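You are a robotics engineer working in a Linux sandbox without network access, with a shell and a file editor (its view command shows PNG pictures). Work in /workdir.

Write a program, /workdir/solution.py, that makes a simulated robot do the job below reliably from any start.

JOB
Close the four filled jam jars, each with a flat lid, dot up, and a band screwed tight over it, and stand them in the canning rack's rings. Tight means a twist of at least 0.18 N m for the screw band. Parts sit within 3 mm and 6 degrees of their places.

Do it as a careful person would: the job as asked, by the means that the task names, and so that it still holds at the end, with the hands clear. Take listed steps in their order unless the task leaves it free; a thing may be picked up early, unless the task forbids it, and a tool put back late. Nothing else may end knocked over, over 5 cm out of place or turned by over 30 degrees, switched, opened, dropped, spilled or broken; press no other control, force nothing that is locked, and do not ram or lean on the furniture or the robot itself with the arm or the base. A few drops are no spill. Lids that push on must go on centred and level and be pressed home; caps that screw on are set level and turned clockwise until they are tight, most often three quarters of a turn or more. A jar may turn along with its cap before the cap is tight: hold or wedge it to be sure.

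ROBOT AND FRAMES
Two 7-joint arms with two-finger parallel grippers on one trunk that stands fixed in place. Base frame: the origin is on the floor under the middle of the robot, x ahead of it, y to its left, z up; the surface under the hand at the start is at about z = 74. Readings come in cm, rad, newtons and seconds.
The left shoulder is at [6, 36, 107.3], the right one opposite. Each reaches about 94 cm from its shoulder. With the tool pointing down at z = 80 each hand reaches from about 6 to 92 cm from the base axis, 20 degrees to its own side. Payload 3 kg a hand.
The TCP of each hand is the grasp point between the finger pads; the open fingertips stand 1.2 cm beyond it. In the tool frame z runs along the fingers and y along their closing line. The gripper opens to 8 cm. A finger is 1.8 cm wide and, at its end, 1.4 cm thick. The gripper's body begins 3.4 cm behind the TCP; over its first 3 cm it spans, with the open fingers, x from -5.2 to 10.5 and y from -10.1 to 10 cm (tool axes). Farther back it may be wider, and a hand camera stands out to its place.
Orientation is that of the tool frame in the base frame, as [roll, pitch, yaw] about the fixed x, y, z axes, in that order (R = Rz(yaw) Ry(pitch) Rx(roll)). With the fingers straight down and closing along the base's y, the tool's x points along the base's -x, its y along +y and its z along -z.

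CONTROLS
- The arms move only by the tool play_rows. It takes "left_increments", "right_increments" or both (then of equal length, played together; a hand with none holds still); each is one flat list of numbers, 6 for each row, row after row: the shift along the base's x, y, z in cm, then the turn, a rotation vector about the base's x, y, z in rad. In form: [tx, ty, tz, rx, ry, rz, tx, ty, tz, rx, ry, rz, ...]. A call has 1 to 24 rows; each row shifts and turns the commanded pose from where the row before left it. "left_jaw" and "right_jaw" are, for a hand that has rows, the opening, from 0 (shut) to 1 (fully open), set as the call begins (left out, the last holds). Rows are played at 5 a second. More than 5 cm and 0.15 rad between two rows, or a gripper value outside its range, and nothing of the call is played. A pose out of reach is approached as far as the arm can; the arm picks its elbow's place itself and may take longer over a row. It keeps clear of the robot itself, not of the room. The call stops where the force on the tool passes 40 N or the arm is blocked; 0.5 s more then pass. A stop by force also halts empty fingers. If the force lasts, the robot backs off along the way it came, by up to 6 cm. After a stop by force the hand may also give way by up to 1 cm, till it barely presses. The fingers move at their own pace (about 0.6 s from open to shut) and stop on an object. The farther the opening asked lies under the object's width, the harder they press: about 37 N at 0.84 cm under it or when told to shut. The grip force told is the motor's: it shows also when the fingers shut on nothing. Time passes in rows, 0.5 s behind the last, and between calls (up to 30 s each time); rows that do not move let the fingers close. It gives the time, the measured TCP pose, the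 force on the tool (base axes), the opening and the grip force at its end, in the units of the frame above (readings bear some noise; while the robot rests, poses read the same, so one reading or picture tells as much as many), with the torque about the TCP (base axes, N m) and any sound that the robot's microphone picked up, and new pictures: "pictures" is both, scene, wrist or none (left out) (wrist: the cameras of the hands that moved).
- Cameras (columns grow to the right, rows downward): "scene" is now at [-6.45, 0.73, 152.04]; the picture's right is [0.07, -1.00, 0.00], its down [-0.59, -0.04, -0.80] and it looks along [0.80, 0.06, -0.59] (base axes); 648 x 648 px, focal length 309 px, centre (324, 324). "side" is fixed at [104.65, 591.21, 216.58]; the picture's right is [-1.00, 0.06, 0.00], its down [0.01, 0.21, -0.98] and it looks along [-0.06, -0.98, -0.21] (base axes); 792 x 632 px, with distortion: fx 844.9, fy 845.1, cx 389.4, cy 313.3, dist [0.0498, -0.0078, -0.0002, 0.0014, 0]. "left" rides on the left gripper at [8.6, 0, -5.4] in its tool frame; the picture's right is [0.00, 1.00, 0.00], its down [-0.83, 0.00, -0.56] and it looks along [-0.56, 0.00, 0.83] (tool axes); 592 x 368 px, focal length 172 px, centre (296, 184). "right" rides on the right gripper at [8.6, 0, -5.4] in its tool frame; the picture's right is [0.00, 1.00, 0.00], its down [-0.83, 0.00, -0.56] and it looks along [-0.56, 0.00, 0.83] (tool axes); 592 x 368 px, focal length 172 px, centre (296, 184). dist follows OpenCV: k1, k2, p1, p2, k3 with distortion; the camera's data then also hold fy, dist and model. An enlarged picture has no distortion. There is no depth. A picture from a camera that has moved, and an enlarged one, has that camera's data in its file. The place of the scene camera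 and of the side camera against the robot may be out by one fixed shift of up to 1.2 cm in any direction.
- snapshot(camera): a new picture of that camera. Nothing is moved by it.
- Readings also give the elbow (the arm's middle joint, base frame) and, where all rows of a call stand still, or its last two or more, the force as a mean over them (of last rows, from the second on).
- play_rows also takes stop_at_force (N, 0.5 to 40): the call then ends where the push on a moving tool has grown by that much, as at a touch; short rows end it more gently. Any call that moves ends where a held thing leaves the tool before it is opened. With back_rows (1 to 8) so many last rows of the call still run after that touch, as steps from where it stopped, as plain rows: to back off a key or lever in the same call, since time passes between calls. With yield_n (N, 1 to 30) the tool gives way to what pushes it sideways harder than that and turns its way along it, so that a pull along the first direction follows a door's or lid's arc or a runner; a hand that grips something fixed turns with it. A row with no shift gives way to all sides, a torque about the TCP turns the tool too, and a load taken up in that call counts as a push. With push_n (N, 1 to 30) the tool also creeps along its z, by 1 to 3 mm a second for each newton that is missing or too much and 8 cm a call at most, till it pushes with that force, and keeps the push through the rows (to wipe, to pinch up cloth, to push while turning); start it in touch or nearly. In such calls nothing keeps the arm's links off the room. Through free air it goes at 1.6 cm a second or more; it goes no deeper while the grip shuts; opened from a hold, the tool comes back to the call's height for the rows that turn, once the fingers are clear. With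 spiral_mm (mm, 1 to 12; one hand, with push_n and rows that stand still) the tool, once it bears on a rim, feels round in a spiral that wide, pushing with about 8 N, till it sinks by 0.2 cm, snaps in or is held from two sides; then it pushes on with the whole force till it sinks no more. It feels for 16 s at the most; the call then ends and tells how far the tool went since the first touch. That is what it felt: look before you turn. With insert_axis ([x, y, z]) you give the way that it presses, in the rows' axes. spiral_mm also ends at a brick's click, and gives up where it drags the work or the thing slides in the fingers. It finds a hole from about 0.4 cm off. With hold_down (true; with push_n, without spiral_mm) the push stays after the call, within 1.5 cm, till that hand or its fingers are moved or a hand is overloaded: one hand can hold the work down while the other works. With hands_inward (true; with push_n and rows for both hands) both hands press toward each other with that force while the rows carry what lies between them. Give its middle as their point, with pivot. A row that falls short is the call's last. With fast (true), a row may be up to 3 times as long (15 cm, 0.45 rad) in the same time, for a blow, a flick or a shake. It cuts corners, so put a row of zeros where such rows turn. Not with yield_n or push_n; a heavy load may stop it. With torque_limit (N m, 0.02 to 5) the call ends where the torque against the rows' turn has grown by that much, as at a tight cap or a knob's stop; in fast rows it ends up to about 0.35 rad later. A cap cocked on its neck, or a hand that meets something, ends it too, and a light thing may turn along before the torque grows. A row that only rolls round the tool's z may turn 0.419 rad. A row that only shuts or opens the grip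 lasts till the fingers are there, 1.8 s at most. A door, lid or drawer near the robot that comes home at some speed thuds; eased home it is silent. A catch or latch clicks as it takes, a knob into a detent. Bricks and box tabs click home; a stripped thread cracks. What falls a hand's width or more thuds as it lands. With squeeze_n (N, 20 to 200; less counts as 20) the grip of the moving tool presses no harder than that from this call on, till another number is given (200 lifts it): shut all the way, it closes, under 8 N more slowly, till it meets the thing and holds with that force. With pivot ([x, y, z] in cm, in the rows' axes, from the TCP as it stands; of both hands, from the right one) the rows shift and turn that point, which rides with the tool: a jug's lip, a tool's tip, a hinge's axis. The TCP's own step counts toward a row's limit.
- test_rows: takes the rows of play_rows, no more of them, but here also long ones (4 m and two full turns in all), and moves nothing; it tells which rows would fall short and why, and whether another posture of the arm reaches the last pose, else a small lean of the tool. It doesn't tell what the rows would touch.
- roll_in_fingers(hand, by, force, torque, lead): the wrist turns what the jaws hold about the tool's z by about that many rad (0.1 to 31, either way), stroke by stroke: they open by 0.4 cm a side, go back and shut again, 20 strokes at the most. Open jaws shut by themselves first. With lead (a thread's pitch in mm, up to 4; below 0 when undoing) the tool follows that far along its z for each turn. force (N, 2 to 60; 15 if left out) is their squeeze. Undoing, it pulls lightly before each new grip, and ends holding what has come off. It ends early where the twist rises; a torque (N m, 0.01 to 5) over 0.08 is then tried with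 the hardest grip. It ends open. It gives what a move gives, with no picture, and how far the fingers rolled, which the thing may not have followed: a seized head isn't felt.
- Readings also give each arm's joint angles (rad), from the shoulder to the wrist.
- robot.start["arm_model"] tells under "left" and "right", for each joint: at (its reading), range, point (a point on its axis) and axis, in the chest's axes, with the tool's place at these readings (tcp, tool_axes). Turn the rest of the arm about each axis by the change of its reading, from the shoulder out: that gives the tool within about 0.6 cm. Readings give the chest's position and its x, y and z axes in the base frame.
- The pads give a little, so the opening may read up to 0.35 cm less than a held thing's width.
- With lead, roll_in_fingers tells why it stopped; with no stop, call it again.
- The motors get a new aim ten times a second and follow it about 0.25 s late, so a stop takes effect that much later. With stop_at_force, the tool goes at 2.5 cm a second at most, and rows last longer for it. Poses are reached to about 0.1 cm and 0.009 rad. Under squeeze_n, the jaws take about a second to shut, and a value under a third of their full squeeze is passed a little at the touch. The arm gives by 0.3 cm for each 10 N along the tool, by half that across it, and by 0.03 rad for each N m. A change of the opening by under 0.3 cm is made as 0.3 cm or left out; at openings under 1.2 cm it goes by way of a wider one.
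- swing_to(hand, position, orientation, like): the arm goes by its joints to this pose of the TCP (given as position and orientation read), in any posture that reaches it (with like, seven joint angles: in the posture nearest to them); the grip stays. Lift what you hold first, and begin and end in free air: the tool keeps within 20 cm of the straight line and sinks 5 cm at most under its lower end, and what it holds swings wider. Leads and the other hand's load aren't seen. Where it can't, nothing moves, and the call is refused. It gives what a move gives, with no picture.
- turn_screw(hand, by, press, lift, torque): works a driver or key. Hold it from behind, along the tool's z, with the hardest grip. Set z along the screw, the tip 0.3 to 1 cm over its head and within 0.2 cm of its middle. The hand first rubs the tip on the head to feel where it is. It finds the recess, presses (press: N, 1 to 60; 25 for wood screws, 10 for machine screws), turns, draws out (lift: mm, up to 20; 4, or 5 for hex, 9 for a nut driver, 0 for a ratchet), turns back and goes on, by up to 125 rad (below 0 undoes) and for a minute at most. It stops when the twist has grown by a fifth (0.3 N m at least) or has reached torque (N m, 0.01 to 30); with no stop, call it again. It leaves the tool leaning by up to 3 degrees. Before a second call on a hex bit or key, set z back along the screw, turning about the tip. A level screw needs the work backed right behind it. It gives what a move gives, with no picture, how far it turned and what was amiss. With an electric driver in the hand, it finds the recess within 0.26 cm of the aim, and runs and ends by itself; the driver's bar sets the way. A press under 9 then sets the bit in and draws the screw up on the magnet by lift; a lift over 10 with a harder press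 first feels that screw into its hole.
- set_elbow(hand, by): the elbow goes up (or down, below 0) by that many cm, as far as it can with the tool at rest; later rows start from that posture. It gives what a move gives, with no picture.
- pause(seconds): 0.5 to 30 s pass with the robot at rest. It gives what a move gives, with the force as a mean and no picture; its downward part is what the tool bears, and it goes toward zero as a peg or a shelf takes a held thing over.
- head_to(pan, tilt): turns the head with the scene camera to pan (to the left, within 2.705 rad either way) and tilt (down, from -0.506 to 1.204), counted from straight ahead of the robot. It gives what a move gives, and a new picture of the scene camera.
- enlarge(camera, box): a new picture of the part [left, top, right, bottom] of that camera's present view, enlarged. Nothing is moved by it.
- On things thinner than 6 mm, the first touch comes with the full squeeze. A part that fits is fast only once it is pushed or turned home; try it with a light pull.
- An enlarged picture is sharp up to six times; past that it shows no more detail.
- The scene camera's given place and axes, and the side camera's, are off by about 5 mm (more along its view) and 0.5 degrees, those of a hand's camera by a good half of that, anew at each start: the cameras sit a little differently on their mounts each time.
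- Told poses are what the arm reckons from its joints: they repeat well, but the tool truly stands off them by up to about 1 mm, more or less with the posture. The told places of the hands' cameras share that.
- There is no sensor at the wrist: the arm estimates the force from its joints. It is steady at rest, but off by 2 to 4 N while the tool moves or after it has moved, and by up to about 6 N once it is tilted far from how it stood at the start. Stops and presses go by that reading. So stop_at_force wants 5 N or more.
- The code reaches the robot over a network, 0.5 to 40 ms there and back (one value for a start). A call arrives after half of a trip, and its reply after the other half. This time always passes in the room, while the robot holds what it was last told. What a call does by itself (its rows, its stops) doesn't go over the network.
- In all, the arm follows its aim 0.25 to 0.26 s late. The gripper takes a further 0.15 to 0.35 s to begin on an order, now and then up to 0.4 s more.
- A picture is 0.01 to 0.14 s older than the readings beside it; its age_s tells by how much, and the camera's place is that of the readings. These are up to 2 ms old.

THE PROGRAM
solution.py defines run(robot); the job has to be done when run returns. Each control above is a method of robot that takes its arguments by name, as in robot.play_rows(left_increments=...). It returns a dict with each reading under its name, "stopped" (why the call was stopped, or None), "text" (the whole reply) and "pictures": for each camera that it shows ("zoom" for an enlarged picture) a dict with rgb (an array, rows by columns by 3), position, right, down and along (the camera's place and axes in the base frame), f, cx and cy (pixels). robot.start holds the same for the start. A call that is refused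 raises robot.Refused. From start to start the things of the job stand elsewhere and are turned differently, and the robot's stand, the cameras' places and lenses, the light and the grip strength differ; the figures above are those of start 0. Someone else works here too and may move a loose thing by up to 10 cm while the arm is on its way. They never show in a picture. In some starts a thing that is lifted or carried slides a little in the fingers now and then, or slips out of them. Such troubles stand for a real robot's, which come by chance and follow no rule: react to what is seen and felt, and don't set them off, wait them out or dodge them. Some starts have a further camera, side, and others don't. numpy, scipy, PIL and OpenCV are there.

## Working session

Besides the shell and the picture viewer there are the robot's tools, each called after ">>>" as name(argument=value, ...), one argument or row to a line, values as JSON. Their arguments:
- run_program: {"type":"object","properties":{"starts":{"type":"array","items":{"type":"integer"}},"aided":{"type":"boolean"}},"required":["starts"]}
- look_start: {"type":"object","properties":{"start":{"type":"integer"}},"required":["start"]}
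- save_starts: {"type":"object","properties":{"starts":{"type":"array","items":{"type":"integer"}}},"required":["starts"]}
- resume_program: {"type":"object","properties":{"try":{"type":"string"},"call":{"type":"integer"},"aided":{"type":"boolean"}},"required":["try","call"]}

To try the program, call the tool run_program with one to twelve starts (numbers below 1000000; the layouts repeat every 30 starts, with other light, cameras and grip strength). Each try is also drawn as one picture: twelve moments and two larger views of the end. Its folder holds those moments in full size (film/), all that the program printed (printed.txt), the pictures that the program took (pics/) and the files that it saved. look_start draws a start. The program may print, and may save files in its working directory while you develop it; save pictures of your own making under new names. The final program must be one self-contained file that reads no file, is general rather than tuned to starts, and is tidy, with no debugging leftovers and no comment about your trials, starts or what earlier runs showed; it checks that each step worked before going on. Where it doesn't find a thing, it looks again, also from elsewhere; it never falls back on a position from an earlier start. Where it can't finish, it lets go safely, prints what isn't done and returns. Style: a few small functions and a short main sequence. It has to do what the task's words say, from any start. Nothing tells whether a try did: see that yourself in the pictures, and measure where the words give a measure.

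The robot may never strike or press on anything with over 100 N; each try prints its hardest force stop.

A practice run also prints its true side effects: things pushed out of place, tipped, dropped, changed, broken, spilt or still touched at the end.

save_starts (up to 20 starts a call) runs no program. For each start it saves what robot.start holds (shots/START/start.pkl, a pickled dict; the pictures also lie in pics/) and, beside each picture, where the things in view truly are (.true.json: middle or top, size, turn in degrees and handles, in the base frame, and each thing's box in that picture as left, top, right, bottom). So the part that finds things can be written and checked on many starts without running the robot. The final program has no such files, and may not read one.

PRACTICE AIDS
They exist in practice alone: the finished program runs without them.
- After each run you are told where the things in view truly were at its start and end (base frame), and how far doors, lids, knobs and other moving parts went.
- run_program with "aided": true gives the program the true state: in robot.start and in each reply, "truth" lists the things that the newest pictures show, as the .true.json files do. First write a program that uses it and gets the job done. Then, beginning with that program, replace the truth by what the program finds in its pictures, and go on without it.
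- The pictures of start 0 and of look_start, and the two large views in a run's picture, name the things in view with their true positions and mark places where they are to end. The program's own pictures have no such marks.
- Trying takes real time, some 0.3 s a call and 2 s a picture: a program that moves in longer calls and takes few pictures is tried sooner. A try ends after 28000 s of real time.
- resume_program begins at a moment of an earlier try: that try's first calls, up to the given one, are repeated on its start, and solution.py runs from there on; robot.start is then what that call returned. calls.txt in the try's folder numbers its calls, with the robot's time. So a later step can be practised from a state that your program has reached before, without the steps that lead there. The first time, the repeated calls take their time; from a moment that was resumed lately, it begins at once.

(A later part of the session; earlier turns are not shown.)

```bash
cd /workdir; cat > show_truth.py <<'E'
import json,pickle,glob
for s in range(30):
    T={}
    for f in sorted(glob.glob(f'shots/{s}/pics/*.true.json')):
        for t in json.load(open(f))['things']:
            T[(t['name'],tuple(t['centre']))]=t
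    st=pickle.load(open(f'shots/{s}/start.pkl','rb'))
    print('---',s,'L',st['left_position'],st['left_orientation'],'R',st['right_position'],st['head pan, tilt'],st['chest position'], 'f',[p['f'] for p in st['pictures'].values()])
    by={}
    for (n,c),t in T.items(): by.setdefault(n,[]).append(t)
    for n in sorted(by):
        print('  ',n,by[n][0]['size'],' '.join(f"{t['centre']}y{t['yaw']:.0f}"+(f" TILT{t['tilt']}" if t['tilt'] else '') for t in by[n]))
E
python3 show_truth.py
```

```text
--- 0 L [55.39, 28.39, 103.05] [3.142, 0.0, 3.141] R [56.73, -18.68, 104.15] [0.073, 0.637] [0.02, -0.0, 107.29] f [308.6, 171.5, 171.5, 844.9]
   canning board [72.0, 26.5, 0.8] [72.6, 11.8, 74.4]y-90
   canning rack [21.8, 19.6, 4.8] [74.8, 11.8, 77.2]y-90
   filled jam jar [5.4, 5.4, 6.8] [73.9, 29.5, 78.2]y-146 [84.0, 31.0, 78.2]y-153 [59.7, 25.9, 78.2]y-46 [69.7, 41.9, 78.2]y116
   flat jar lid [4.7, 4.7, 0.5] [81.5, -4.7, 76.7]y-90 [81.5, -12.7, 76.7]y-90 [73.5, -4.7, 76.7]y-90 [73.5, -12.7, 76.7]y-90
   lid stand [12.6, 12.6, 1.6] [77.5, -8.7, 75.6]y-90
   screw band [5.4, 5.4, 1.4] [83.0, -21.3, 75.5]y-28 [60.3, 8.3, 75.5]y166 [59.0, -5.0, 75.5]y13 TILT17 [64.0, -23.5, 75.5]y-118
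--- 1 L [50.53, 22.32, 104.92] [3.142, 0.0, 3.142] R [52.53, -22.03, 103.55] [0.01, 0.681] [-0.0, 0.0, 107.3] f [331.3, 171.5, 171.5, 844.9]
   canning board [72.0, 26.5, 0.8] [73.3, 1.7, 74.4]y-90
   canning rack [21.8, 19.6, 4.8] [75.5, 1.7, 77.2]y-90
   filled jam jar [5.4, 5.4, 6.8] [82.2, 19.4, 78.2]y-84 [80.2, 28.8, 78.2]y-95 [65.0, 16.6, 78.2]y-1 [70.8, 26.4, 78.2]y-102
   flat jar lid [4.7, 4.7, 0.5] [82.3, -14.7, 76.7]y-90 [82.4, -22.7, 76.7]y-90 [74.3, -14.8, 76.7]y-90 [74.4, -22.8, 76.7]y-90
   lid stand [12.6, 12.6, 1.6] [78.3, -18.7, 75.6]y-90
   screw band [5.4, 5.4, 1.4] [87.2, -34.6, 75.2]y92 TILT10 [59.2, -32.3, 75.3]y23 TILT12 [68.9, -31.3, 75.5]y-38 [63.8, -13.9, 75.5]y85
--- 2 L [55.14, 17.83, 105.89] [-3.141, -0.002, 3.141] R [59.42, -33.65, 101.94] [-0.03, 0.56] [-0.0, 0.0, 107.29] f [257.3, 171.5, 171.5]
   canning board [72.0, 26.5, 0.8] [72.1, 1.0, 74.4]y-89
   canning rack [21.8, 19.6, 4.8] [74.3, 1.0, 77.2]y-89
   filled jam jar [5.4, 5.4, 6.8] [83.8, 19.7, 78.2]y-146 [59.3, 25.7, 78.2]y-101 [72.7, 18.9, 78.2]y30 [70.1, 31.9, 78.2]y-86
   flat jar lid [4.7, 4.7, 0.5] [81.3, -15.4, 76.7]y-89 [81.4, -23.4, 76.7]y-89 [73.3, -15.5, 76.7]y-89 [73.4, -23.5, 76.7]y-89
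   lid stand [12.6, 12.6, 1.6] [77.3, -19.4, 75.6]y-89
   screw band [5.4, 5.4, 1.4] [86.0, -34.9, 75.2]y61 TILT10 [63.8, -14.1, 75.5]y-89 [66.1, -23.1, 75.5]y-50 [59.2, -1.9, 75.5]y60
--- 3 L [54.1, 11.46, 102.1] [-3.141, 0.0, -3.142] R [52.96, -35.28, 108.14] [-0.08, 0.686] [0.0, -0.0, 107.29] f [283.3, 171.5, 171.5]
   canning board [72.0, 26.5, 0.8] [73.0, 2.0, 74.4]y-90
   canning rack [21.8, 19.6, 4.8] [75.2, 2.0, 77.2]y-90
   filled jam jar [5.4, 5.4, 6.8] [58.0, 25.5, 77.8]y102 TILT15 [86.2, 28.9, 78.2]y-81 [79.1, 19.0, 78.2]y27 [70.7, 34.0, 78.2]y-100
   flat jar lid [4.7, 4.7, 0.5] [82.0, -14.5, 76.7]y-90 [82.0, -22.5, 76.7]y-90 [74.0, -14.5, 76.7]y-90 [74.0, -22.5, 76.7]y-90
   lid stand [12.6, 12.6, 1.6] [78.0, -18.5, 75.6]y-90
   screw band [5.4, 5.4, 1.4] [84.5, -32.8, 75.4]y-159 TILT16 [60.5, -8.7, 75.5]y-23 [64.5, -21.8, 75.5]y-90 [65.1, -30.0, 75.5]y94
--- 4 L [52.48, 22.57, 99.97] [3.141, 0.0, -3.142] R [48.29, -29.41, 105.77] [0.073, 0.73] [0.0, -0.0, 107.32] f [261.6, 171.5, 171.5]
   canning board [72.0, 26.5, 0.8] [73.0, 7.0, 74.4]y-90
   canning rack [21.8, 19.6, 4.8] [75.2, 7.0, 77.2]y-90
   filled jam jar [5.4, 5.4, 6.8] [60.2, 2.1, 78.2]y-151 [60.4, 29.1, 78.2]y108 [83.1, 24.7, 78.2]y14 [69.1, 40.6, 78.2]y-120
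   flat jar lid [4.7, 4.7, 0.5] [82.0, -9.5, 76.7]y-90 [82.0, -17.5, 76.7]y-90 [74.0, -9.5, 76.7]y-90 [74.0, -17.5, 76.7]y-90
   screw band [5.4, 5.4, 1.4] [80.0, -26.8, 75.5]y17 [64.5, -8.0, 75.5]y-90 [60.0, -19.2, 75.5]y157 [60.8, -29.8, 75.2]y-54 TILT11
--- 5 L [48.23, 5.54, 100.6] [3.141, -0.002, 3.142] R [49.56, -37.64, 108.53] [-0.185, 0.702] [0.01, -0.01, 107.31] f [304.6, 171.5, 171.5, 347.9]
   canning board [72.0, 26.5, 0.8] [73.1, -7.3, 74.4]y-89
   canning rack [21.8, 19.6, 4.8] [75.3, -7.3, 77.2]y-89
   filled jam jar [5.4, 5.4, 6.8] [79.4, 16.3, 78.2]y7 [60.2, 2.9, 78.2]y72 [62.8, 18.1, 78.2]y9 [71.0, 25.6, 78.2]y38
   flat jar lid [4.7, 4.7, 0.5] [82.3, -23.7, 76.7]y-89 [82.5, -31.7, 76.7]y-89 [74.3, -23.8, 76.7]y-89 [74.5, -31.8, 76.7]y-89
   screw band [5.4, 5.4, 1.4] [83.8, -40.4, 75.5]y34 [59.3, -21.3, 75.3]y-148 TILT14 [59.8, -30.6, 75.4]y163 TILT16 [61.5, -43.9, 75.2]y-55 TILT11
--- 6 L [55.72, 22.8, 101.26] [-3.14, 0.002, -3.14] R [62.92, -26.7, 100.95] [-0.002, 0.674] [-0.01, 0.01, 107.29] f [291.3, 171.5, 171.5]
   canning board [72.0, 26.5, 0.8] [78.0, 12.0, 74.4]y-90
   canning rack [21.8, 19.6, 4.8] [80.2, 12.0, 77.2]y-90
   filled jam jar [5.4, 5.4, 6.8] [75.4, 34.9, 78.2]y-175 [59.0, 21.7, 76.6]y-96 TILT90 [66.7, 30.8, 78.2]y169 [74.3, 45.6, 78.2]y90
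   flat jar lid [4.7, 4.7, 0.5] [87.0, -4.5, 76.7]y-90 [87.0, -12.5, 76.7]y-90 [79.0, -4.5, 76.7]y-90 [79.0, -12.5, 76.7]y-90
   lid stand [12.6, 12.6, 1.6] [83.0, -8.5, 75.6]y-90
   screw band [5.4, 5.4, 1.4] [86.0, -24.3, 75.5]y122 TILT17 [65.7, 2.3, 75.5]y-79 [69.5, -11.8, 75.5]y-90 [67.0, -21.4, 75.5]y-41
--- 7 L [59.84, 23.78, 99.44] [-3.141, 0.0, 3.141] R [55.79, -33.46, 105.69] [-0.106, 0.595] [-0.01, -0.01, 107.29] f [298.8, 171.5, 171.5, 844.9]
   canning board [72.0, 26.5, 0.8] [73.0, -3.0, 74.4]y-90
   canning rack [21.8, 19.6, 4.8] [75.2, -3.0, 77.2]y-90
   filled jam jar [5.4, 5.4, 6.8] [80.0, 14.0, 78.2]y-120 [80.5, 23.2, 78.2]y-41 [65.9, 20.5, 78.2]y176 [72.3, 32.0, 78.2]y149
   flat jar lid [4.7, 4.7, 0.5] [82.0, -19.5, 76.7]y-90 [82.0, -27.5, 76.7]y-90 [74.0, -19.5, 76.7]y-90 [74.0, -27.5, 76.7]y-90
   lid stand [12.6, 12.6, 1.6] [78.0, -23.5, 75.6]y-90
   screw band [5.4, 5.4, 1.4] [78.1, -38.1, 75.5]y-134 [64.8, -21.9, 75.5]y-3 [61.1, -35.1, 75.5]y102 [58.8, -10.9, 75.3]y93 TILT13
--- 8 L [62.24, 25.33, 100.7] [3.141, 0.0, -3.141] R [52.5, -30.73, 100.57] [-0.068, 0.927] [0.02, 0.0, 107.3] f [265.3, 171.5, 171.5]
   canning board [72.0, 26.5, 0.8] [73.2, 1.8, 74.4]y-89
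   canning rack [21.8, 19.6, 4.8] [75.1, 0.7, 77.2]y-85
   filled jam jar [5.4, 5.4, 6.8] [85.0, 19.8, 78.2]y11 [87.6, 34.1, 77.9]y-117 TILT16 [63.7, 19.3, 78.2]y-52 [70.3, 34.9, 78.2]y44
   flat jar lid [4.7, 4.7, 0.5] [82.4, -14.5, 76.7]y-89 [82.5, -22.5, 76.7]y-89 [74.4, -14.6, 76.7]y-89 [74.5, -22.6, 76.7]y-89
   lid stand [12.6, 12.6, 1.6] [78.5, -18.6, 75.6]y-89
   screw band [5.4, 5.4, 1.4] [85.0, -30.1, 75.5]y128 [58.9, 5.1, 75.3]y20 TILT13 [61.0, -30.8, 75.5]y-17 [60.2, -17.3, 75.5]y91
--- 9 L [61.34, 28.29, 99.92] [-3.142, 0.0, -3.141] R [54.31, -14.36, 101.72] [0.054, 0.794] [0.01, -0.01, 107.3] f [310.4, 171.5, 171.5]
   canning board [72.0, 26.5, 0.8] [73.0, 12.0, 74.4]y-90
   canning leaflet [42.0, 19.3, 26.5] [99.8, 14.9, 87.3]y-94
   canning rack [21.8, 19.6, 4.8] [75.2, 12.0, 77.2]y-90
   filled jam jar [5.4, 5.4, 6.8] [58.1, 35.5, 77.9]y129 TILT16 [60.8, 20.9, 78.2]y165 [69.0, 29.5, 78.2]y-70 [72.9, 43.9, 78.2]y-38
   flat jar lid [4.7, 4.7, 0.5] [82.0, -4.5, 76.7]y-90 [82.0, -12.5, 76.7]y-90 [74.0, -4.5, 76.7]y-90 [74.0, -12.5, 76.7]y-90
   lid stand [12.6, 12.6, 1.6] [78.0, -8.5, 75.6]y-90
   screw band [5.4, 5.4, 1.4] [86.7, -19.8, 75.4]y99 TILT16 [68.1, -20.7, 75.5]y-107 [65.7, -6.7, 75.5]y101 [59.1, 10.6, 75.4]y-59 TILT15
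--- 10 L [63.88, 13.5, 100.48] [3.14, -0.002, -3.141] R [54.01, -31.52, 105.37] [-0.054, 0.773] [-0.01, -0.02, 107.28] f [274.1, 171.5, 171.5]
   canning board [72.0, 26.5, 0.8] [73.0, -3.0, 74.4]y-90
   canning leaflet [42.0, 19.3, 26.5] [100.9, -3.9, 87.3]y-92
   canning rack [21.8, 19.6, 4.8] [71.5, -4.5, 77.2]y-6
   filled jam jar [5.4, 5.4, 6.8] [82.9, 15.6, 78.2]y-1 [91.5, 26.5, 76.7]y98 TILT90 [58.0, 16.4, 77.8]y-151 TILT15 [69.6, 22.0, 78.2]y-143
   flat jar lid [4.7, 4.7, 0.5] [82.0, -19.5, 76.7]y-90 [82.0, -27.5, 76.7]y-90 [74.0, -19.5, 76.7]y-90 [74.0, -27.5, 76.7]y-90
   lid stand [12.6, 12.6, 1.6] [78.0, -23.5, 75.6]y-90
   screw band [5.4, 5.4, 1.4] [86.1, -34.2, 75.5]y-11 [60.7, -38.5, 75.3]y162 TILT12 [60.3, -29.7, 75.5]y101 [74.1, -39.5, 75.4]y-82 TILT16
--- 11 L [57.16, 20.75, 100.13] [-3.142, 0.002, 3.14] R [60.88, -31.34, 102.54] [0.129, 0.785] [0.01, 0.0, 107.3] f [252.0, 171.5, 171.5, 844.9]
   canning board [72.0, 26.5, 0.8] [73.0, 12.0, 74.4]y-90
   canning leaflet [42.0, 19.3, 26.5] [98.3, 16.6, 87.3]y-90
   canning rack [21.8, 19.6, 4.8] [75.2, 12.0, 77.2]y-90
   filled jam jar [5.4, 5.4, 6.8] [58.1, 25.0, 77.9]y163 TILT16 [81.7, 35.1, 78.2]y-171 [70.2, 28.6, 78.2]y16 [69.4, 43.3, 78.2]y-172
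   flat jar lid [4.7, 4.7, 0.5] [82.0, -4.5, 76.7]y-90 [82.0, -12.5, 76.7]y-90 [74.0, -4.5, 76.7]y-90 [74.0, -12.5, 76.7]y-90
   lid stand [12.6, 12.6, 1.6] [78.0, -8.5, 75.6]y-90
   screw band [5.4, 5.4, 1.4] [79.5, -24.2, 75.5]y-24 TILT17 [62.4, -4.6, 75.5]y-59 [62.2, -15.8, 75.5]y36 [60.5, -24.8, 75.2]y-103 TILT11
--- 12 L [48.82, 24.26, 99.6] [-3.14, -0.002, -3.138] R [57.03, -28.76, 100.68] [0.084, 0.841] [-0.0, 0.0, 107.32] f [325.1, 171.5, 171.5, 844.9]
   canning board [72.0, 26.5, 0.8] [73.0, 12.0, 74.4]y-90
   canning rack [21.8, 19.6, 4.8] [75.2, 12.0, 77.2]y-90
   filled jam jar [5.4, 5.4, 6.8] [86.1, 42.5, 78.2]y-73 [64.7, 30.2, 78.2]y-17 [61.0, 7.7, 78.2]y9 [71.7, 43.4, 78.2]y10
   flat jar lid [4.7, 4.7, 0.5] [82.0, -4.5, 76.7]y-90 [82.0, -12.5, 76.7]y-90 [74.0, -4.5, 76.7]y-90 [74.0, -12.5, 76.7]y-90
   lid stand [12.6, 12.6, 1.6] [78.0, -8.5, 75.6]y-90
   screw band [5.4, 5.4, 1.4] [82.9, -21.5, 75.5]y118 [64.5, -3.0, 75.5]y-90 [58.7, -12.0, 75.3]y-10 TILT13 [61.5, -22.5, 75.5]y-79 TILT11
--- 13 L [63.62, 21.27, 101.69] [-3.142, 0.0, -3.14] R [56.63, -27.03, 108.9] [-0.038, 0.672] [0.01, 0.01, 107.29] f [259.2, 171.5, 171.5]
   canning board [72.0, 26.5, 0.8] [73.0, 2.0, 74.4]y-90
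   canning rack [21.8, 19.6, 4.8] [75.2, 2.0, 77.2]y-90
   filled jam jar [5.4, 5.4, 6.8] [54.6, 14.4, 76.6]y-94 TILT90 [65.3, 28.6, 78.2]y99 [58.2, -0.8, 77.9]y-123 TILT17 [73.2, 36.5, 78.2]y17
   flat jar lid [4.7, 4.7, 0.5] [82.0, -14.5, 76.7]y-90 [82.0, -22.5, 76.7]y-90 [74.0, -14.5, 76.7]y-90 [74.0, -22.5, 76.7]y-90
   lid stand [12.6, 12.6, 1.6] [78.0, -18.5, 75.6]y-90
   screw band [5.4, 5.4, 1.4] [85.8, -34.8, 75.2]y64 TILT10 [59.5, -10.6, 75.5]y-80 TILT17 [59.2, -21.4, 75.4]y109 TILT15 [67.9, -33.9, 75.5]y-179
--- 14 L [51.33, 24.89, 108.74] [-3.141, 0.002, 3.141] R [53.07, -24.52, 101.0] [0.136, 0.702] [0.01, 0.0, 107.3] f [285.4, 171.5, 171.5, 297.2]
   canning board [72.0, 26.5, 0.8] [73.0, 7.0, 74.4]y-90
   canning rack [21.8, 19.6, 4.8] [75.2, 7.0, 77.2]y-90
   filled jam jar [5.4, 5.4, 6.8] [58.1, 4.3, 77.9]y147 TILT16 [78.7, 27.4, 78.2]y123 [58.0, 14.1, 77.9]y-138 TILT15 [74.3, 40.9, 78.2]y-30
   flat jar lid [4.7, 4.7, 0.5] [82.0, -9.5, 76.7]y-90 [82.0, -17.5, 76.7]y-90 [74.0, -9.5, 76.7]y-90 [74.0, -17.5, 76.7]y-90
   lid stand [12.6, 12.6, 1.6] [78.0, -13.5, 75.6]y-90
   screw band [5.4, 5.4, 1.4] [87.2, -25.1, 75.3]y-54 TILT13 [65.9, -8.8, 75.5]y-173 [64.5, -16.8, 75.5]y-90 [63.7, -27.7, 75.5]y122
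--- 15 L [54.08, 20.6, 104.66] [3.141, 0.0, -3.141] R [49.88, -15.64, 107.55] [0.157, 0.698] [-0.01, 0.01, 107.3] f [279.2, 171.5, 171.5, 844.9]
   canning board [72.0, 26.5, 0.8] [73.3, 10.8, 74.4]y-91
   canning rack [21.8, 19.6, 4.8] [75.5, 10.8, 77.2]y-91
   filled jam jar [5.4, 5.4, 6.8] [76.6, 33.7, 78.2]y-77 [85.2, 36.9, 78.2]y95 [64.0, 31.5, 78.2]y-176 [71.6, 42.6, 78.2]y107
   flat jar lid [4.7, 4.7, 0.5] [82.0, -5.8, 76.7]y-91 [81.8, -13.8, 76.7]y-91 [74.0, -5.7, 76.7]y-91 [73.8, -13.7, 76.7]y-91
   lid stand [12.6, 12.6, 1.6] [77.9, -9.7, 75.6]y-91
   screw band [5.4, 5.4, 1.4] [79.8, -24.3, 75.5]y-58 [58.8, -22.0, 75.4]y-144 TILT15 [60.7, -8.4, 75.5]y83 [68.2, -21.3, 75.5]y-91
--- 16 L [47.95, 21.74, 107.34] [3.142, 0.0, -3.142] R [62.24, -25.64, 108.89] [0.093, 0.782] [-0.0, 0.02, 107.3] f [283.6, 171.5, 171.5, 844.9]
   canning rack [21.8, 19.6, 4.8] [80.2, 7.0, 77.2]y-90
   filled jam jar [5.4, 5.4, 6.8] [85.0, 24.0, 78.2]y-120 [73.4, 34.4, 78.2]y-151 [59.4, 14.9, 76.6]y-86 TILT90 [81.9, 42.3, 78.2]y9
   flat jar lid [4.7, 4.7, 0.5] [87.0, -9.5, 76.7]y-90 [87.0, -17.5, 76.7]y-90 [79.0, -9.5, 76.7]y-90 [79.0, -17.5, 76.7]y-90
   lid stand [12.6, 12.6, 1.6] [83.0, -13.5, 75.6]y-90
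   screw band [5.4, 5.4, 1.4] [63.7, -26.5, 75.3]y121 TILT13 [84.8, -29.5, 75.4]y-102 TILT16 [64.1, -4.6, 75.4]y-99 TILT15 [72.1, -15.9, 75.5]y77
--- 17 L [54.34, 24.9, 102.47] [-3.14, 0.002, -3.141] R [55.75, -24.66, 105.31] [0.044, 0.761] [-0.0, -0.01, 107.29] f [255.9, 171.5, 171.5]
   canning board [72.0, 26.5, 0.8] [78.0, 7.0, 74.4]y-90
   canning rack [21.8, 19.6, 4.8] [80.2, 7.0, 77.2]y-90
   filled jam jar [5.4, 5.4, 6.8] [59.3, 24.7, 76.7]y-90 TILT91 [82.7, 34.4, 78.2]y16 [81.4, 24.0, 78.2]y93 [74.0, 34.5, 78.2]y-45
   flat jar lid [4.7, 4.7, 0.5] [87.0, -9.5, 76.7]y-90 [87.0, -17.5, 76.7]y-90 [79.0, -9.5, 76.7]y-90 [79.0, -17.5, 76.7]y-90
   lid stand [12.6, 12.6, 1.6] [83.0, -13.5, 75.6]y-90
   screw band [5.4, 5.4, 1.4] [64.4, -27.9, 75.2]y-73 TILT11 [69.5, -8.0, 75.5]y-90 [67.3, -15.8, 75.5]y72 [73.5, -27.8, 75.5]y165
--- 18 L [52.2, 27.23, 101.76] [-3.141, 0.0, -3.141] R [58.62, -20.79, 103.2] [-0.087, 0.859] [0.0, 0.0, 107.3] f [323.0, 171.5, 171.5]
   canning board [72.0, 26.5, 0.8] [77.0, 8.2, 74.4]y-86
   canning rack [21.8, 19.6, 4.8] [79.2, 8.3, 77.2]y-86
   filled jam jar [5.4, 5.4, 6.8] [68.5, 24.7, 78.2]y142 [84.4, 25.7, 78.2]y-89 [64.5, 14.3, 78.2]y-173 [78.4, 36.4, 78.2]y41
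   flat jar lid [4.7, 4.7, 0.5] [87.2, -7.6, 76.7]y-86 [87.8, -15.6, 76.7]y-86 [79.2, -8.2, 76.7]y-86 [79.8, -16.2, 76.7]y-86
   lid stand [12.6, 12.6, 1.6] [83.5, -11.9, 75.6]y-86
   screw band [5.4, 5.4, 1.4] [85.7, -25.9, 75.5]y53 [63.6, 2.5, 75.4]y178 TILT15 [67.7, -15.3, 75.5]y100 [64.2, -8.4, 75.3]y97 TILT14
--- 19 L [54.86, 31.78, 99.09] [-3.142, 0.0, 3.138] R [58.91, -19.71, 108.82] [0.007, 0.803] [0.01, -0.01, 107.28] f [297.3, 171.5, 171.5]
   canning board [72.0, 26.5, 0.8] [72.7, 12.1, 74.4]y-90
   canning rack [21.8, 19.6, 4.8] [72.0, 11.5, 77.2]y1
   filled jam jar [5.4, 5.4, 6.8] [80.5, 31.0, 78.2]y-85 [77.6, 39.1, 78.2]y-94 [91.0, 42.6, 76.6]y85 TILT90 [69.8, 43.9, 78.2]y-157
   flat jar lid [4.7, 4.7, 0.5] [81.8, -4.4, 76.7]y-90 [81.8, -12.4, 76.7]y-90 [73.8, -4.4, 76.7]y-90 [73.8, -12.4, 76.7]y-90
   lid stand [12.6, 12.6, 1.6] [77.8, -8.4, 75.6]y-90
   screw band [5.4, 5.4, 1.4] [76.9, -23.8, 75.5]y-65 [64.3, -3.0, 75.5]y-90 [59.1, -10.7, 75.4]y-2 TILT16 [63.8, -18.5, 75.5]y-177
--- 20 L [59.35, 26.72, 107.59] [-3.14, 0.0, 3.141] R [58.48, -17.62, 101.22] [0.131, 0.853] [-0.01, 0.01, 107.31] f [329.5, 171.5, 171.5]
   canning board [72.0, 26.5, 0.8] [73.0, 12.0, 74.4]y-90
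   canning rack [21.8, 19.6, 4.8] [75.2, 12.0, 77.2]y-90
   filled jam jar [5.4, 5.4, 6.8] [83.0, 35.9, 78.2]y133 [54.0, 42.9, 76.7]y-80 TILT91 [64.0, 29.4, 78.2]y-70 [69.2, 46.7, 78.2]y41
   flat jar lid [4.7, 4.7, 0.5] [82.0, -4.5, 76.7]y-90 [82.0, -12.5, 76.7]y-90 [74.0, -4.5, 76.7]y-90 [74.0, -12.5, 76.7]y-90
   lid stand [12.6, 12.6, 1.6] [78.0, -8.5, 75.6]y-90
   screw band [5.4, 5.4, 1.4] [82.3, -21.3, 75.5]y-178 [60.9, 10.8, 75.5]y-76 [64.4, -8.7, 75.5]y-164 [61.9, -22.6, 75.5]y-84
--- 21 L [48.21, 5.24, 100.23] [3.141, 0.0, 3.141] R [43.18, -36.18, 106.53] [-0.113, 0.67] [0.01, 0.0, 107.31] f [315.1, 171.5, 171.5]
   canning board [72.0, 26.5, 0.8] [73.0, -8.0, 74.4]y-90
   canning rack [21.8, 19.6, 4.8] [75.2, -8.0, 77.2]y-90
   filled jam jar [5.4, 5.4, 6.8] [83.9, 8.5, 78.2]y17 [82.3, 19.2, 78.2]y-6 [62.8, 11.1, 78.2]y-10 [73.3, 17.4, 78.2]y-154
   flat jar lid [4.7, 4.7, 0.5] [82.0, -24.5, 76.7]y-90 [82.0, -32.5, 76.7]y-90 [74.0, -24.5, 76.7]y-90 [74.0, -32.5, 76.7]y-90
   screw band [5.4, 5.4, 1.4] [77.6, -44.6, 75.4]y2 TILT15 [60.1, -41.5, 75.5]y-105 [59.4, -31.2, 75.4]y-177 TILT16 [68.5, -40.2, 75.5]y-90
--- 22 L [62.33, 21.33, 101.16] [3.142, 0.0, -3.141] R [48.81, -20.56, 100.51] [-0.056, 0.787] [-0.01, 0.01, 107.31] f [328.9, 171.5, 171.5, 844.9]
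   canning board [72.0, 26.5, 0.8] [73.0, 2.0, 74.4]y-90
   canning leaflet [42.0, 19.3, 26.5] [100.3, 6.1, 87.3]y-90
   canning rack [21.8, 19.6, 4.8] [75.2, 2.0, 77.2]y-90
   filled jam jar [5.4, 5.4, 6.8] [85.7, 22.1, 78.2]y-17 [87.9, 34.6, 77.9]y-27 TILT16 [64.9, 24.5, 78.2]y166 [72.9, 31.0, 78.2]y-165
   flat jar lid [4.7, 4.7, 0.5] [82.0, -14.5, 76.7]y-90 [82.0, -22.5, 76.7]y-90 [74.0, -14.5, 76.7]y-90 [74.0, -22.5, 76.7]y-90
   lid stand [12.6, 12.6, 1.6] [78.0, -18.5, 75.6]y-90
   screw band [5.4, 5.4, 1.4] [78.2, -32.5, 75.5]y26 [62.2, -16.2, 75.5]y-93 [59.0, -2.1, 75.3]y-25 TILT14 [64.9, -30.9, 75.5]y48
--- 23 L [52.63, 11.45, 100.01] [3.142, 0.0, 3.141] R [44.02, -35.0, 106.81] [-0.079, 0.771] [-0.0, 0.0, 107.31] f [317.8, 171.5, 171.5]
   canning board [72.0, 26.5, 0.8] [73.0, -8.0, 74.4]y-90
   canning rack [21.8, 19.6, 4.8] [75.2, -8.0, 77.2]y-90
   filled jam jar [5.4, 5.4, 6.8] [70.0, 13.5, 78.2]y-88 [88.0, 20.9, 77.9]y-44 TILT15 [60.3, 9.5, 78.2]y-34 [71.3, 26.2, 78.2]y10
   flat jar lid [4.7, 4.7, 0.5] [82.0, -24.5, 76.7]y-90 [82.0, -32.5, 76.7]y-90 [74.0, -24.5, 76.7]y-90 [74.0, -32.5, 76.7]y-90
   screw band [5.4, 5.4, 1.4] [77.6, -42.9, 75.5]y110 [60.2, -2.7, 75.5]y139 [61.0, -34.7, 75.5]y-167 [68.5, -40.2, 75.5]y-90
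--- 24 L [40.87, 4.21, 109.18] [3.14, 0.002, 3.138] R [54.04, -43.0, 98.88] [-0.058, 0.614] [0.01, 0.0, 107.3] f [250.7, 171.5, 171.5]
   canning rack [21.8, 19.6, 4.8] [75.2, -8.0, 77.2]y-90
   filled jam jar [5.4, 5.4, 6.8] [60.7, 12.0, 78.2]y47 [75.4, 15.4, 78.2]y148 [71.7, 7.5, 78.2]y-92 [69.4, 26.1, 78.2]y100
   flat jar lid [4.7, 4.7, 0.5] [82.0, -24.5, 76.7]y-90 [82.0, -32.5, 76.7]y-90 [74.0, -24.5, 76.7]y-90 [74.0, -32.5, 76.7]y-90
   lid stand [12.6, 12.6, 1.6] [78.0, -28.5, 75.6]y-90
   screw band [5.4, 5.4, 1.4] [87.3, -41.0, 75.3]y31 TILT13 [59.8, -21.9, 75.5]y143 [65.9, -34.6, 75.5]y-137 [65.6, -43.8, 75.5]y122
--- 25 L [65.79, 20.73, 101.39] [-3.142, 0.0, 3.141] R [51.51, -23.98, 104.7] [-0.024, 0.902] [-0.01, -0.0, 107.28] f [266.9, 171.5, 171.5]
   canning board [72.0, 26.5, 0.8] [73.3, 3.8, 74.4]y-88
   canning leaflet [42.0, 19.3, 26.5] [99.8, 3.0, 87.3]y-88
   canning rack [21.8, 19.6, 4.8] [75.5, 3.9, 77.2]y-88
   filled jam jar [5.4, 5.4, 6.8] [54.1, 2.0, 76.6]y-81 TILT90 [81.4, 29.6, 78.2]y118 [67.7, 19.4, 78.2]y-20 [70.1, 28.4, 78.2]y-142
   flat jar lid [4.7, 4.7, 0.5] [82.9, -12.3, 76.7]y-88 [83.2, -20.3, 76.7]y-88 [74.9, -12.6, 76.7]y-88 [75.2, -20.6, 76.7]y-88
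   lid stand [12.6, 12.6, 1.6] [79.0, -16.5, 75.6]y-88
   screw band [5.4, 5.4, 1.4] [81.8, -29.3, 75.5]y-34 [80.3, 19.7, 75.5]y20 [60.1, -19.4, 75.3]y-49 TILT14 [60.8, -30.9, 75.3]y-81 TILT12
--- 26 L [59.45, 22.44, 107.32] [3.142, 0.001, 3.14] R [51.07, -28.85, 99.61] [0.056, 0.791] [-0.02, 0.0, 107.3] f [307.7, 171.5, 171.5, 340.7]
   canning board [72.0, 26.5, 0.8] [73.1, 2.0, 74.4]y-90
   canning rack [21.8, 19.6, 4.8] [75.3, 2.0, 77.2]y-90
   filled jam jar [5.4, 5.4, 6.8] [80.0, 19.0, 78.2]y-120 [84.4, 28.7, 78.2]y152 [61.2, 24.0, 78.2]y-134 [71.0, 32.7, 78.2]y173
   flat jar lid [4.7, 4.7, 0.5] [82.2, -14.5, 76.7]y-90 [82.3, -22.5, 76.7]y-90 [74.2, -14.5, 76.7]y-90 [74.3, -22.5, 76.7]y-90
   lid stand [12.6, 12.6, 1.6] [78.3, -18.5, 75.6]y-90
   screw band [5.4, 5.4, 1.4] [78.9, -30.5, 75.5]y-90 [64.7, -13.1, 75.5]y-90 [61.4, -21.3, 75.5]y-130 [65.3, -30.8, 75.5]y67
--- 27 L [56.7, 13.51, 100.81] [-3.141, 0.0, -3.14] R [49.51, -32.61, 101.47] [-0.101, 0.777] [-0.0, -0.01, 107.31] f [302.6, 171.5, 171.5, 844.9]
   canning board [72.0, 26.5, 0.8] [73.0, -3.0, 74.4]y-90
   canning rack [21.8, 19.6, 4.8] [75.2, -3.0, 77.2]y-90
   filled jam jar [5.4, 5.4, 6.8] [85.7, 18.4, 78.2]y-3 [91.6, 26.8, 76.6]y88 TILT90 [54.2, 11.7, 76.7]y94 TILT91 [74.1, 25.6, 78.2]y45
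   flat jar lid [4.7, 4.7, 0.5] [82.0, -19.5, 76.7]y-90 [82.0, -27.5, 76.7]y-90 [74.0, -19.5, 76.7]y-90 [74.0, -27.5, 76.7]y-90
   lid stand [12.6, 12.6, 1.6] [78.0, -23.5, 75.6]y-90
   screw band [5.4, 5.4, 1.4] [84.6, -38.9, 75.3]y-120 TILT13 [59.9, -16.5, 75.5]y-143 [62.3, -30.1, 75.5]y158 [65.1, -39.7, 75.4]y-125 TILT15
--- 28 L [60.26, 19.2, 99.8] [-3.141, 0.0, -3.14] R [50.11, -33.51, 101.37] [0.089, 0.946] [-0.0, -0.01, 107.29] f [298.0, 171.5, 171.5]
   canning board [72.0, 26.5, 0.8] [73.0, 2.0, 74.4]y-90
   canning rack [21.8, 19.6, 4.8] [75.2, 2.0, 77.2]y-90
   filled jam jar [5.4, 5.4, 6.8] [91.3, 28.2, 76.6]y-95 TILT90 [78.1, 27.5, 78.2]y162 [54.9, 24.5, 76.6]y87 TILT90 [69.0, 29.5, 78.2]y-45
   flat jar lid [4.7, 4.7, 0.5] [82.0, -14.5, 76.7]y-90 [82.0, -22.5, 76.7]y-90 [74.0, -14.5, 76.7]y-90 [74.0, -22.5, 76.7]y-90
   lid stand [12.6, 12.6, 1.6] [78.0, -18.5, 75.6]y-90
   screw band [5.4, 5.4, 1.4] [67.7, -33.7, 75.5]y40 [60.5, -1.9, 75.5]y8 [64.5, -21.8, 75.5]y-90 [58.7, -32.5, 75.2]y104 TILT11
--- 29 L [59.26, 25.37, 100.94] [3.141, 0.002, -3.14] R [56.87, -24.27, 101.61] [-0.052, 0.737] [0.0, -0.0, 107.31] f [257.9, 171.5, 171.5]
   canning board [72.0, 26.5, 0.8] [73.0, 2.0, 74.4]y-90
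   canning rack [21.8, 19.6, 4.8] [75.2, 2.0, 77.2]y-90
   filled jam jar [5.4, 5.4, 6.8] [81.7, 20.5, 78.2]y7 [86.2, 32.8, 78.2]y-172 [64.7, 20.5, 78.2]y-18 [69.0, 29.5, 78.2]y-45
   flat jar lid [4.7, 4.7, 0.5] [82.0, -14.5, 76.7]y-90 [82.0, -22.5, 76.7]y-90 [74.0, -14.5, 76.7]y-90 [74.0, -22.5, 76.7]y-90
   lid stand [12.6, 12.6, 1.6] [78.0, -18.5, 75.6]y-90
   screw band [5.4, 5.4, 1.4] [84.8, -30.0, 75.5]y-30 [59.1, -12.8, 75.4]y-164 TILT15 [62.1, -21.3, 75.5]y10 [60.6, -28.9, 75.5]y166
```

```bash
cd /workdir; mkdir -p v; cat > mont.py <<'E'
import pickle,sys,numpy as np,cv2
def load(s): return pickle.load(open(f'shots/{s}/start.pkl','rb'))
ss=[int(a) for a in sys.argv[2:]]
rows=[]
for s in ss:
    p=load(s)['pictures']
    im=np.hstack([p['right']['rgb'],p['left']['rgb']]).copy()
    cv2.putText(im,str(s),(5,25),0,0.8,(255,255,0),2)
    rows.append(im)
cv2.imwrite(sys.argv[1],np.vstack(rows)[...,::-1])
E
python3 mont.py v/a.png 1 6 10 13; python3 mont.py v/b.png 16 19 25 27
```

```text
(no output)
```

View /workdir/v/a.png

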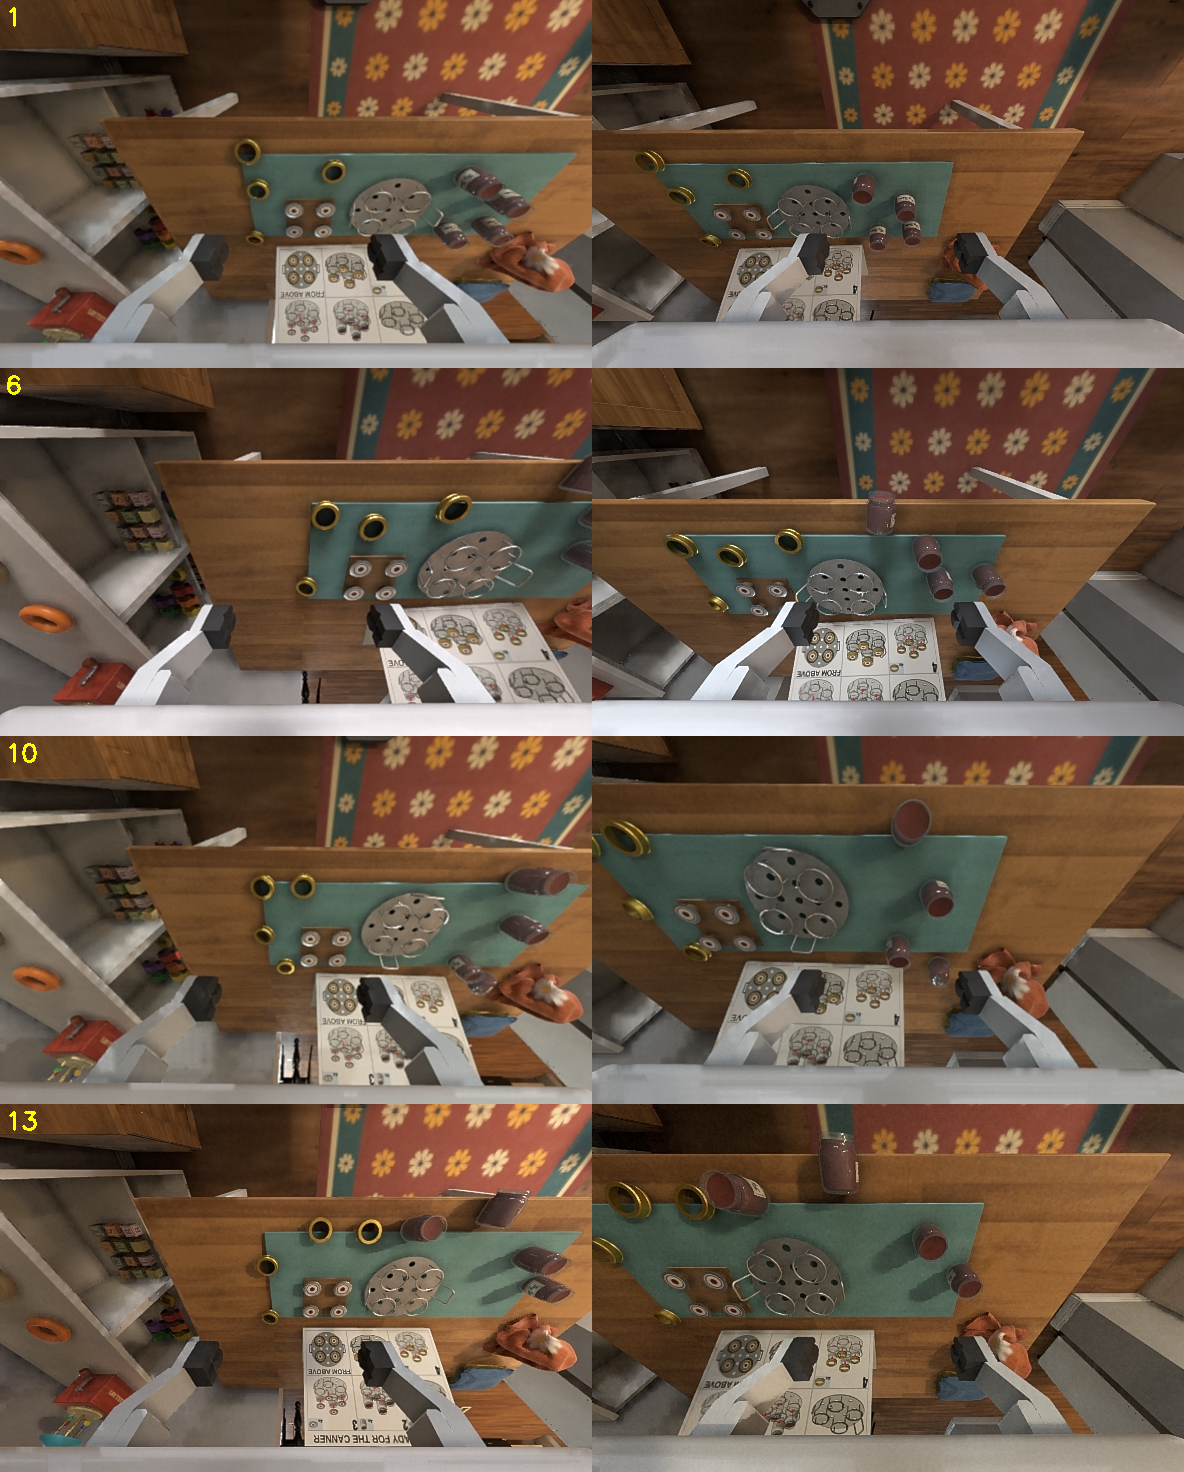

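View /workdir/v/b.png

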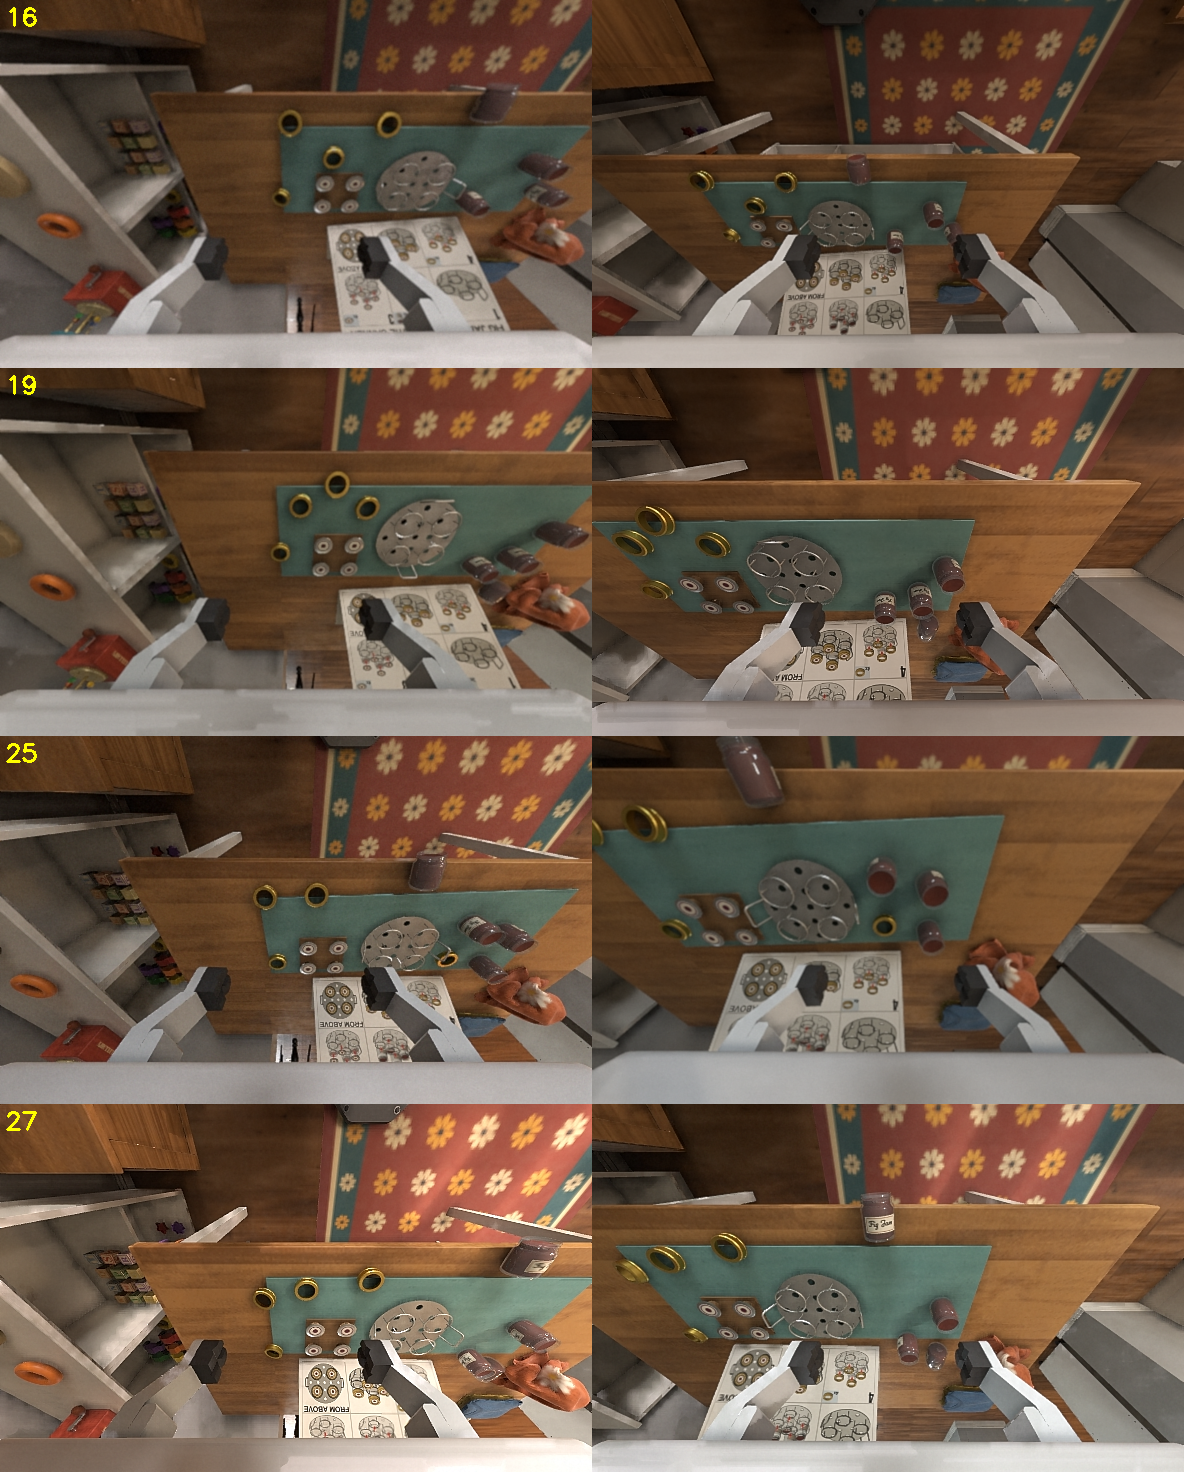

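>>> look_start(
  start=10,
)

```text
time: 0.0
left_position: [63.88, 13.5, 100.48]
left_orientation: [3.14, -0.002, -3.141]
left_contact_force: [0.0, 0.0, 0.0]
left_ft_torque: [0.0, 0.0, 0.0]
left_width: 8.01
left_gripper_force: 0.0
left_joint angles: [0.29, 0.283, 0.089, 1.869, -0.03, 0.993, 0.391]
left_elbow: [21.78, 30.5, 135.3]
right_position: [54.01, -31.52, 105.37]
right_orientation: [-3.142, 0.0, 3.141]
right_contact_force: [0.0, 0.0, 0.0]
right_ft_torque: [0.0, 0.0, 0.0]
right_width: 8.01
right_gripper_force: 0.1
right_joint angles: [0.021, -0.175, 0.07, 2.314, 0.014, 1.002, 0.082]
right_elbow: [8.6, -35.39, 139.81]
chest position: [-0.01, -0.02, 107.28]
chest axes: [[1.0, 0.0, 0.0], [0.0, 1.0, 0.0], [0.0, 0.0, 1.0]]
head pan, tilt: [-0.054, 0.773]
pictures: runs/003_start10/pics/000_scene.png, runs/003_start10/pics/000_right.png, runs/003_start10/pics/000_left.png
```

View /workdir/runs/003_start10/pics/000_left.png

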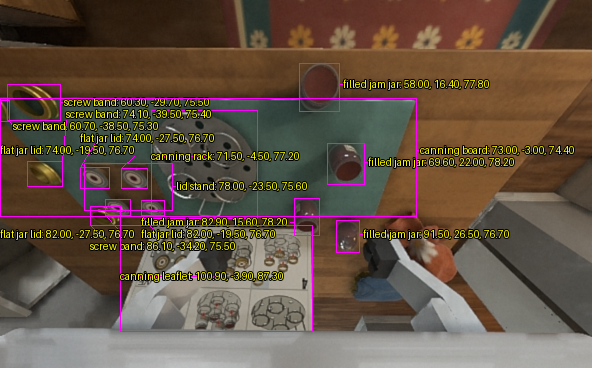

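```bash
cd /workdir; cat > solution.py <<'E'
import numpy as np, cv2, pickle
from scipy.spatial.transform import Rotation as Rot
def save(n,p):
    cv2.imwrite(n+'.png',p['rgb'][...,::-1]); 
def proj(p,P):
    d=np.array(P)-p['position']; z=d@p['along']
    return p['cx']+p['f']*(d@p['right'])/z, p['cy']+p['f']*(d@p['down'])/z
def run(robot):
    s=robot.start
    print(s['truth'])
    sc=s['pictures']['scene']
    r=robot.enlarge(camera='scene',box=[245,245,365,345]); print(r['text']); print({k:v for k,v in r['pictures']['zoom'].items() if k!='rgb'},r['pictures']['zoom']['rgb'].shape)
    r=robot.enlarge(camera='scene',box=[190,310,310,410])
    r=robot.enlarge(camera='scene',box=[310,310,430,410])
    # left hand over rack
    d=np.array([74.8,11.8,92])-np.array(s['left_position'])
    n=8
    r=robot.play_rows(left_increments=list(np.r_[d/n,0,0,0])*n,pictures='wrist'); print(r['text'])
    r=robot.enlarge(camera='left',box=[196,60,396,260]);print({k:v for k,v in r['pictures']['zoom'].items() if k!='rgb'},r['pictures']['zoom']['rgb'].shape)
    r=robot.enlarge(camera='left',box=[0,0,592,368]);print({k:v for k,v in r['pictures']['zoom'].items() if k!='rgb'},r['pictures']['zoom']['rgb'].shape)
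    d=np.array([73.9,29.5,90])-np.array(r['left_position'] if 'left_position' in r else [74.8,11.8,92])
    r=robot.play_rows(left_increments=list(np.r_[d/n,0,0,0])*n,pictures='wrist'); print(r['text'])
    r=robot.enlarge(camera='left',box=[236,100,356,220])
    d=np.array([73.5,-12.7,85])-np.array(s['right_position'])
    r=robot.play_rows(right_increments=list(np.r_[d/n,0,0,0])*n,pictures='wrist'); print(r['text'])
    r=robot.enlarge(camera='right',box=[236,100,356,220])
    d=np.array([64,-23.5,84])-np.array(r['right_position'] if 'right_position' in r else [73.5,-12.7,85])
    r=robot.play_rows(right_increments=list(np.r_[d/n,0,0,0])*n,pictures='wrist'); print(r['text'])
    r=robot.enlarge(camera='right',box=[236,100,356,220])
    print(r.keys())
E
```

```text
(no output)
```

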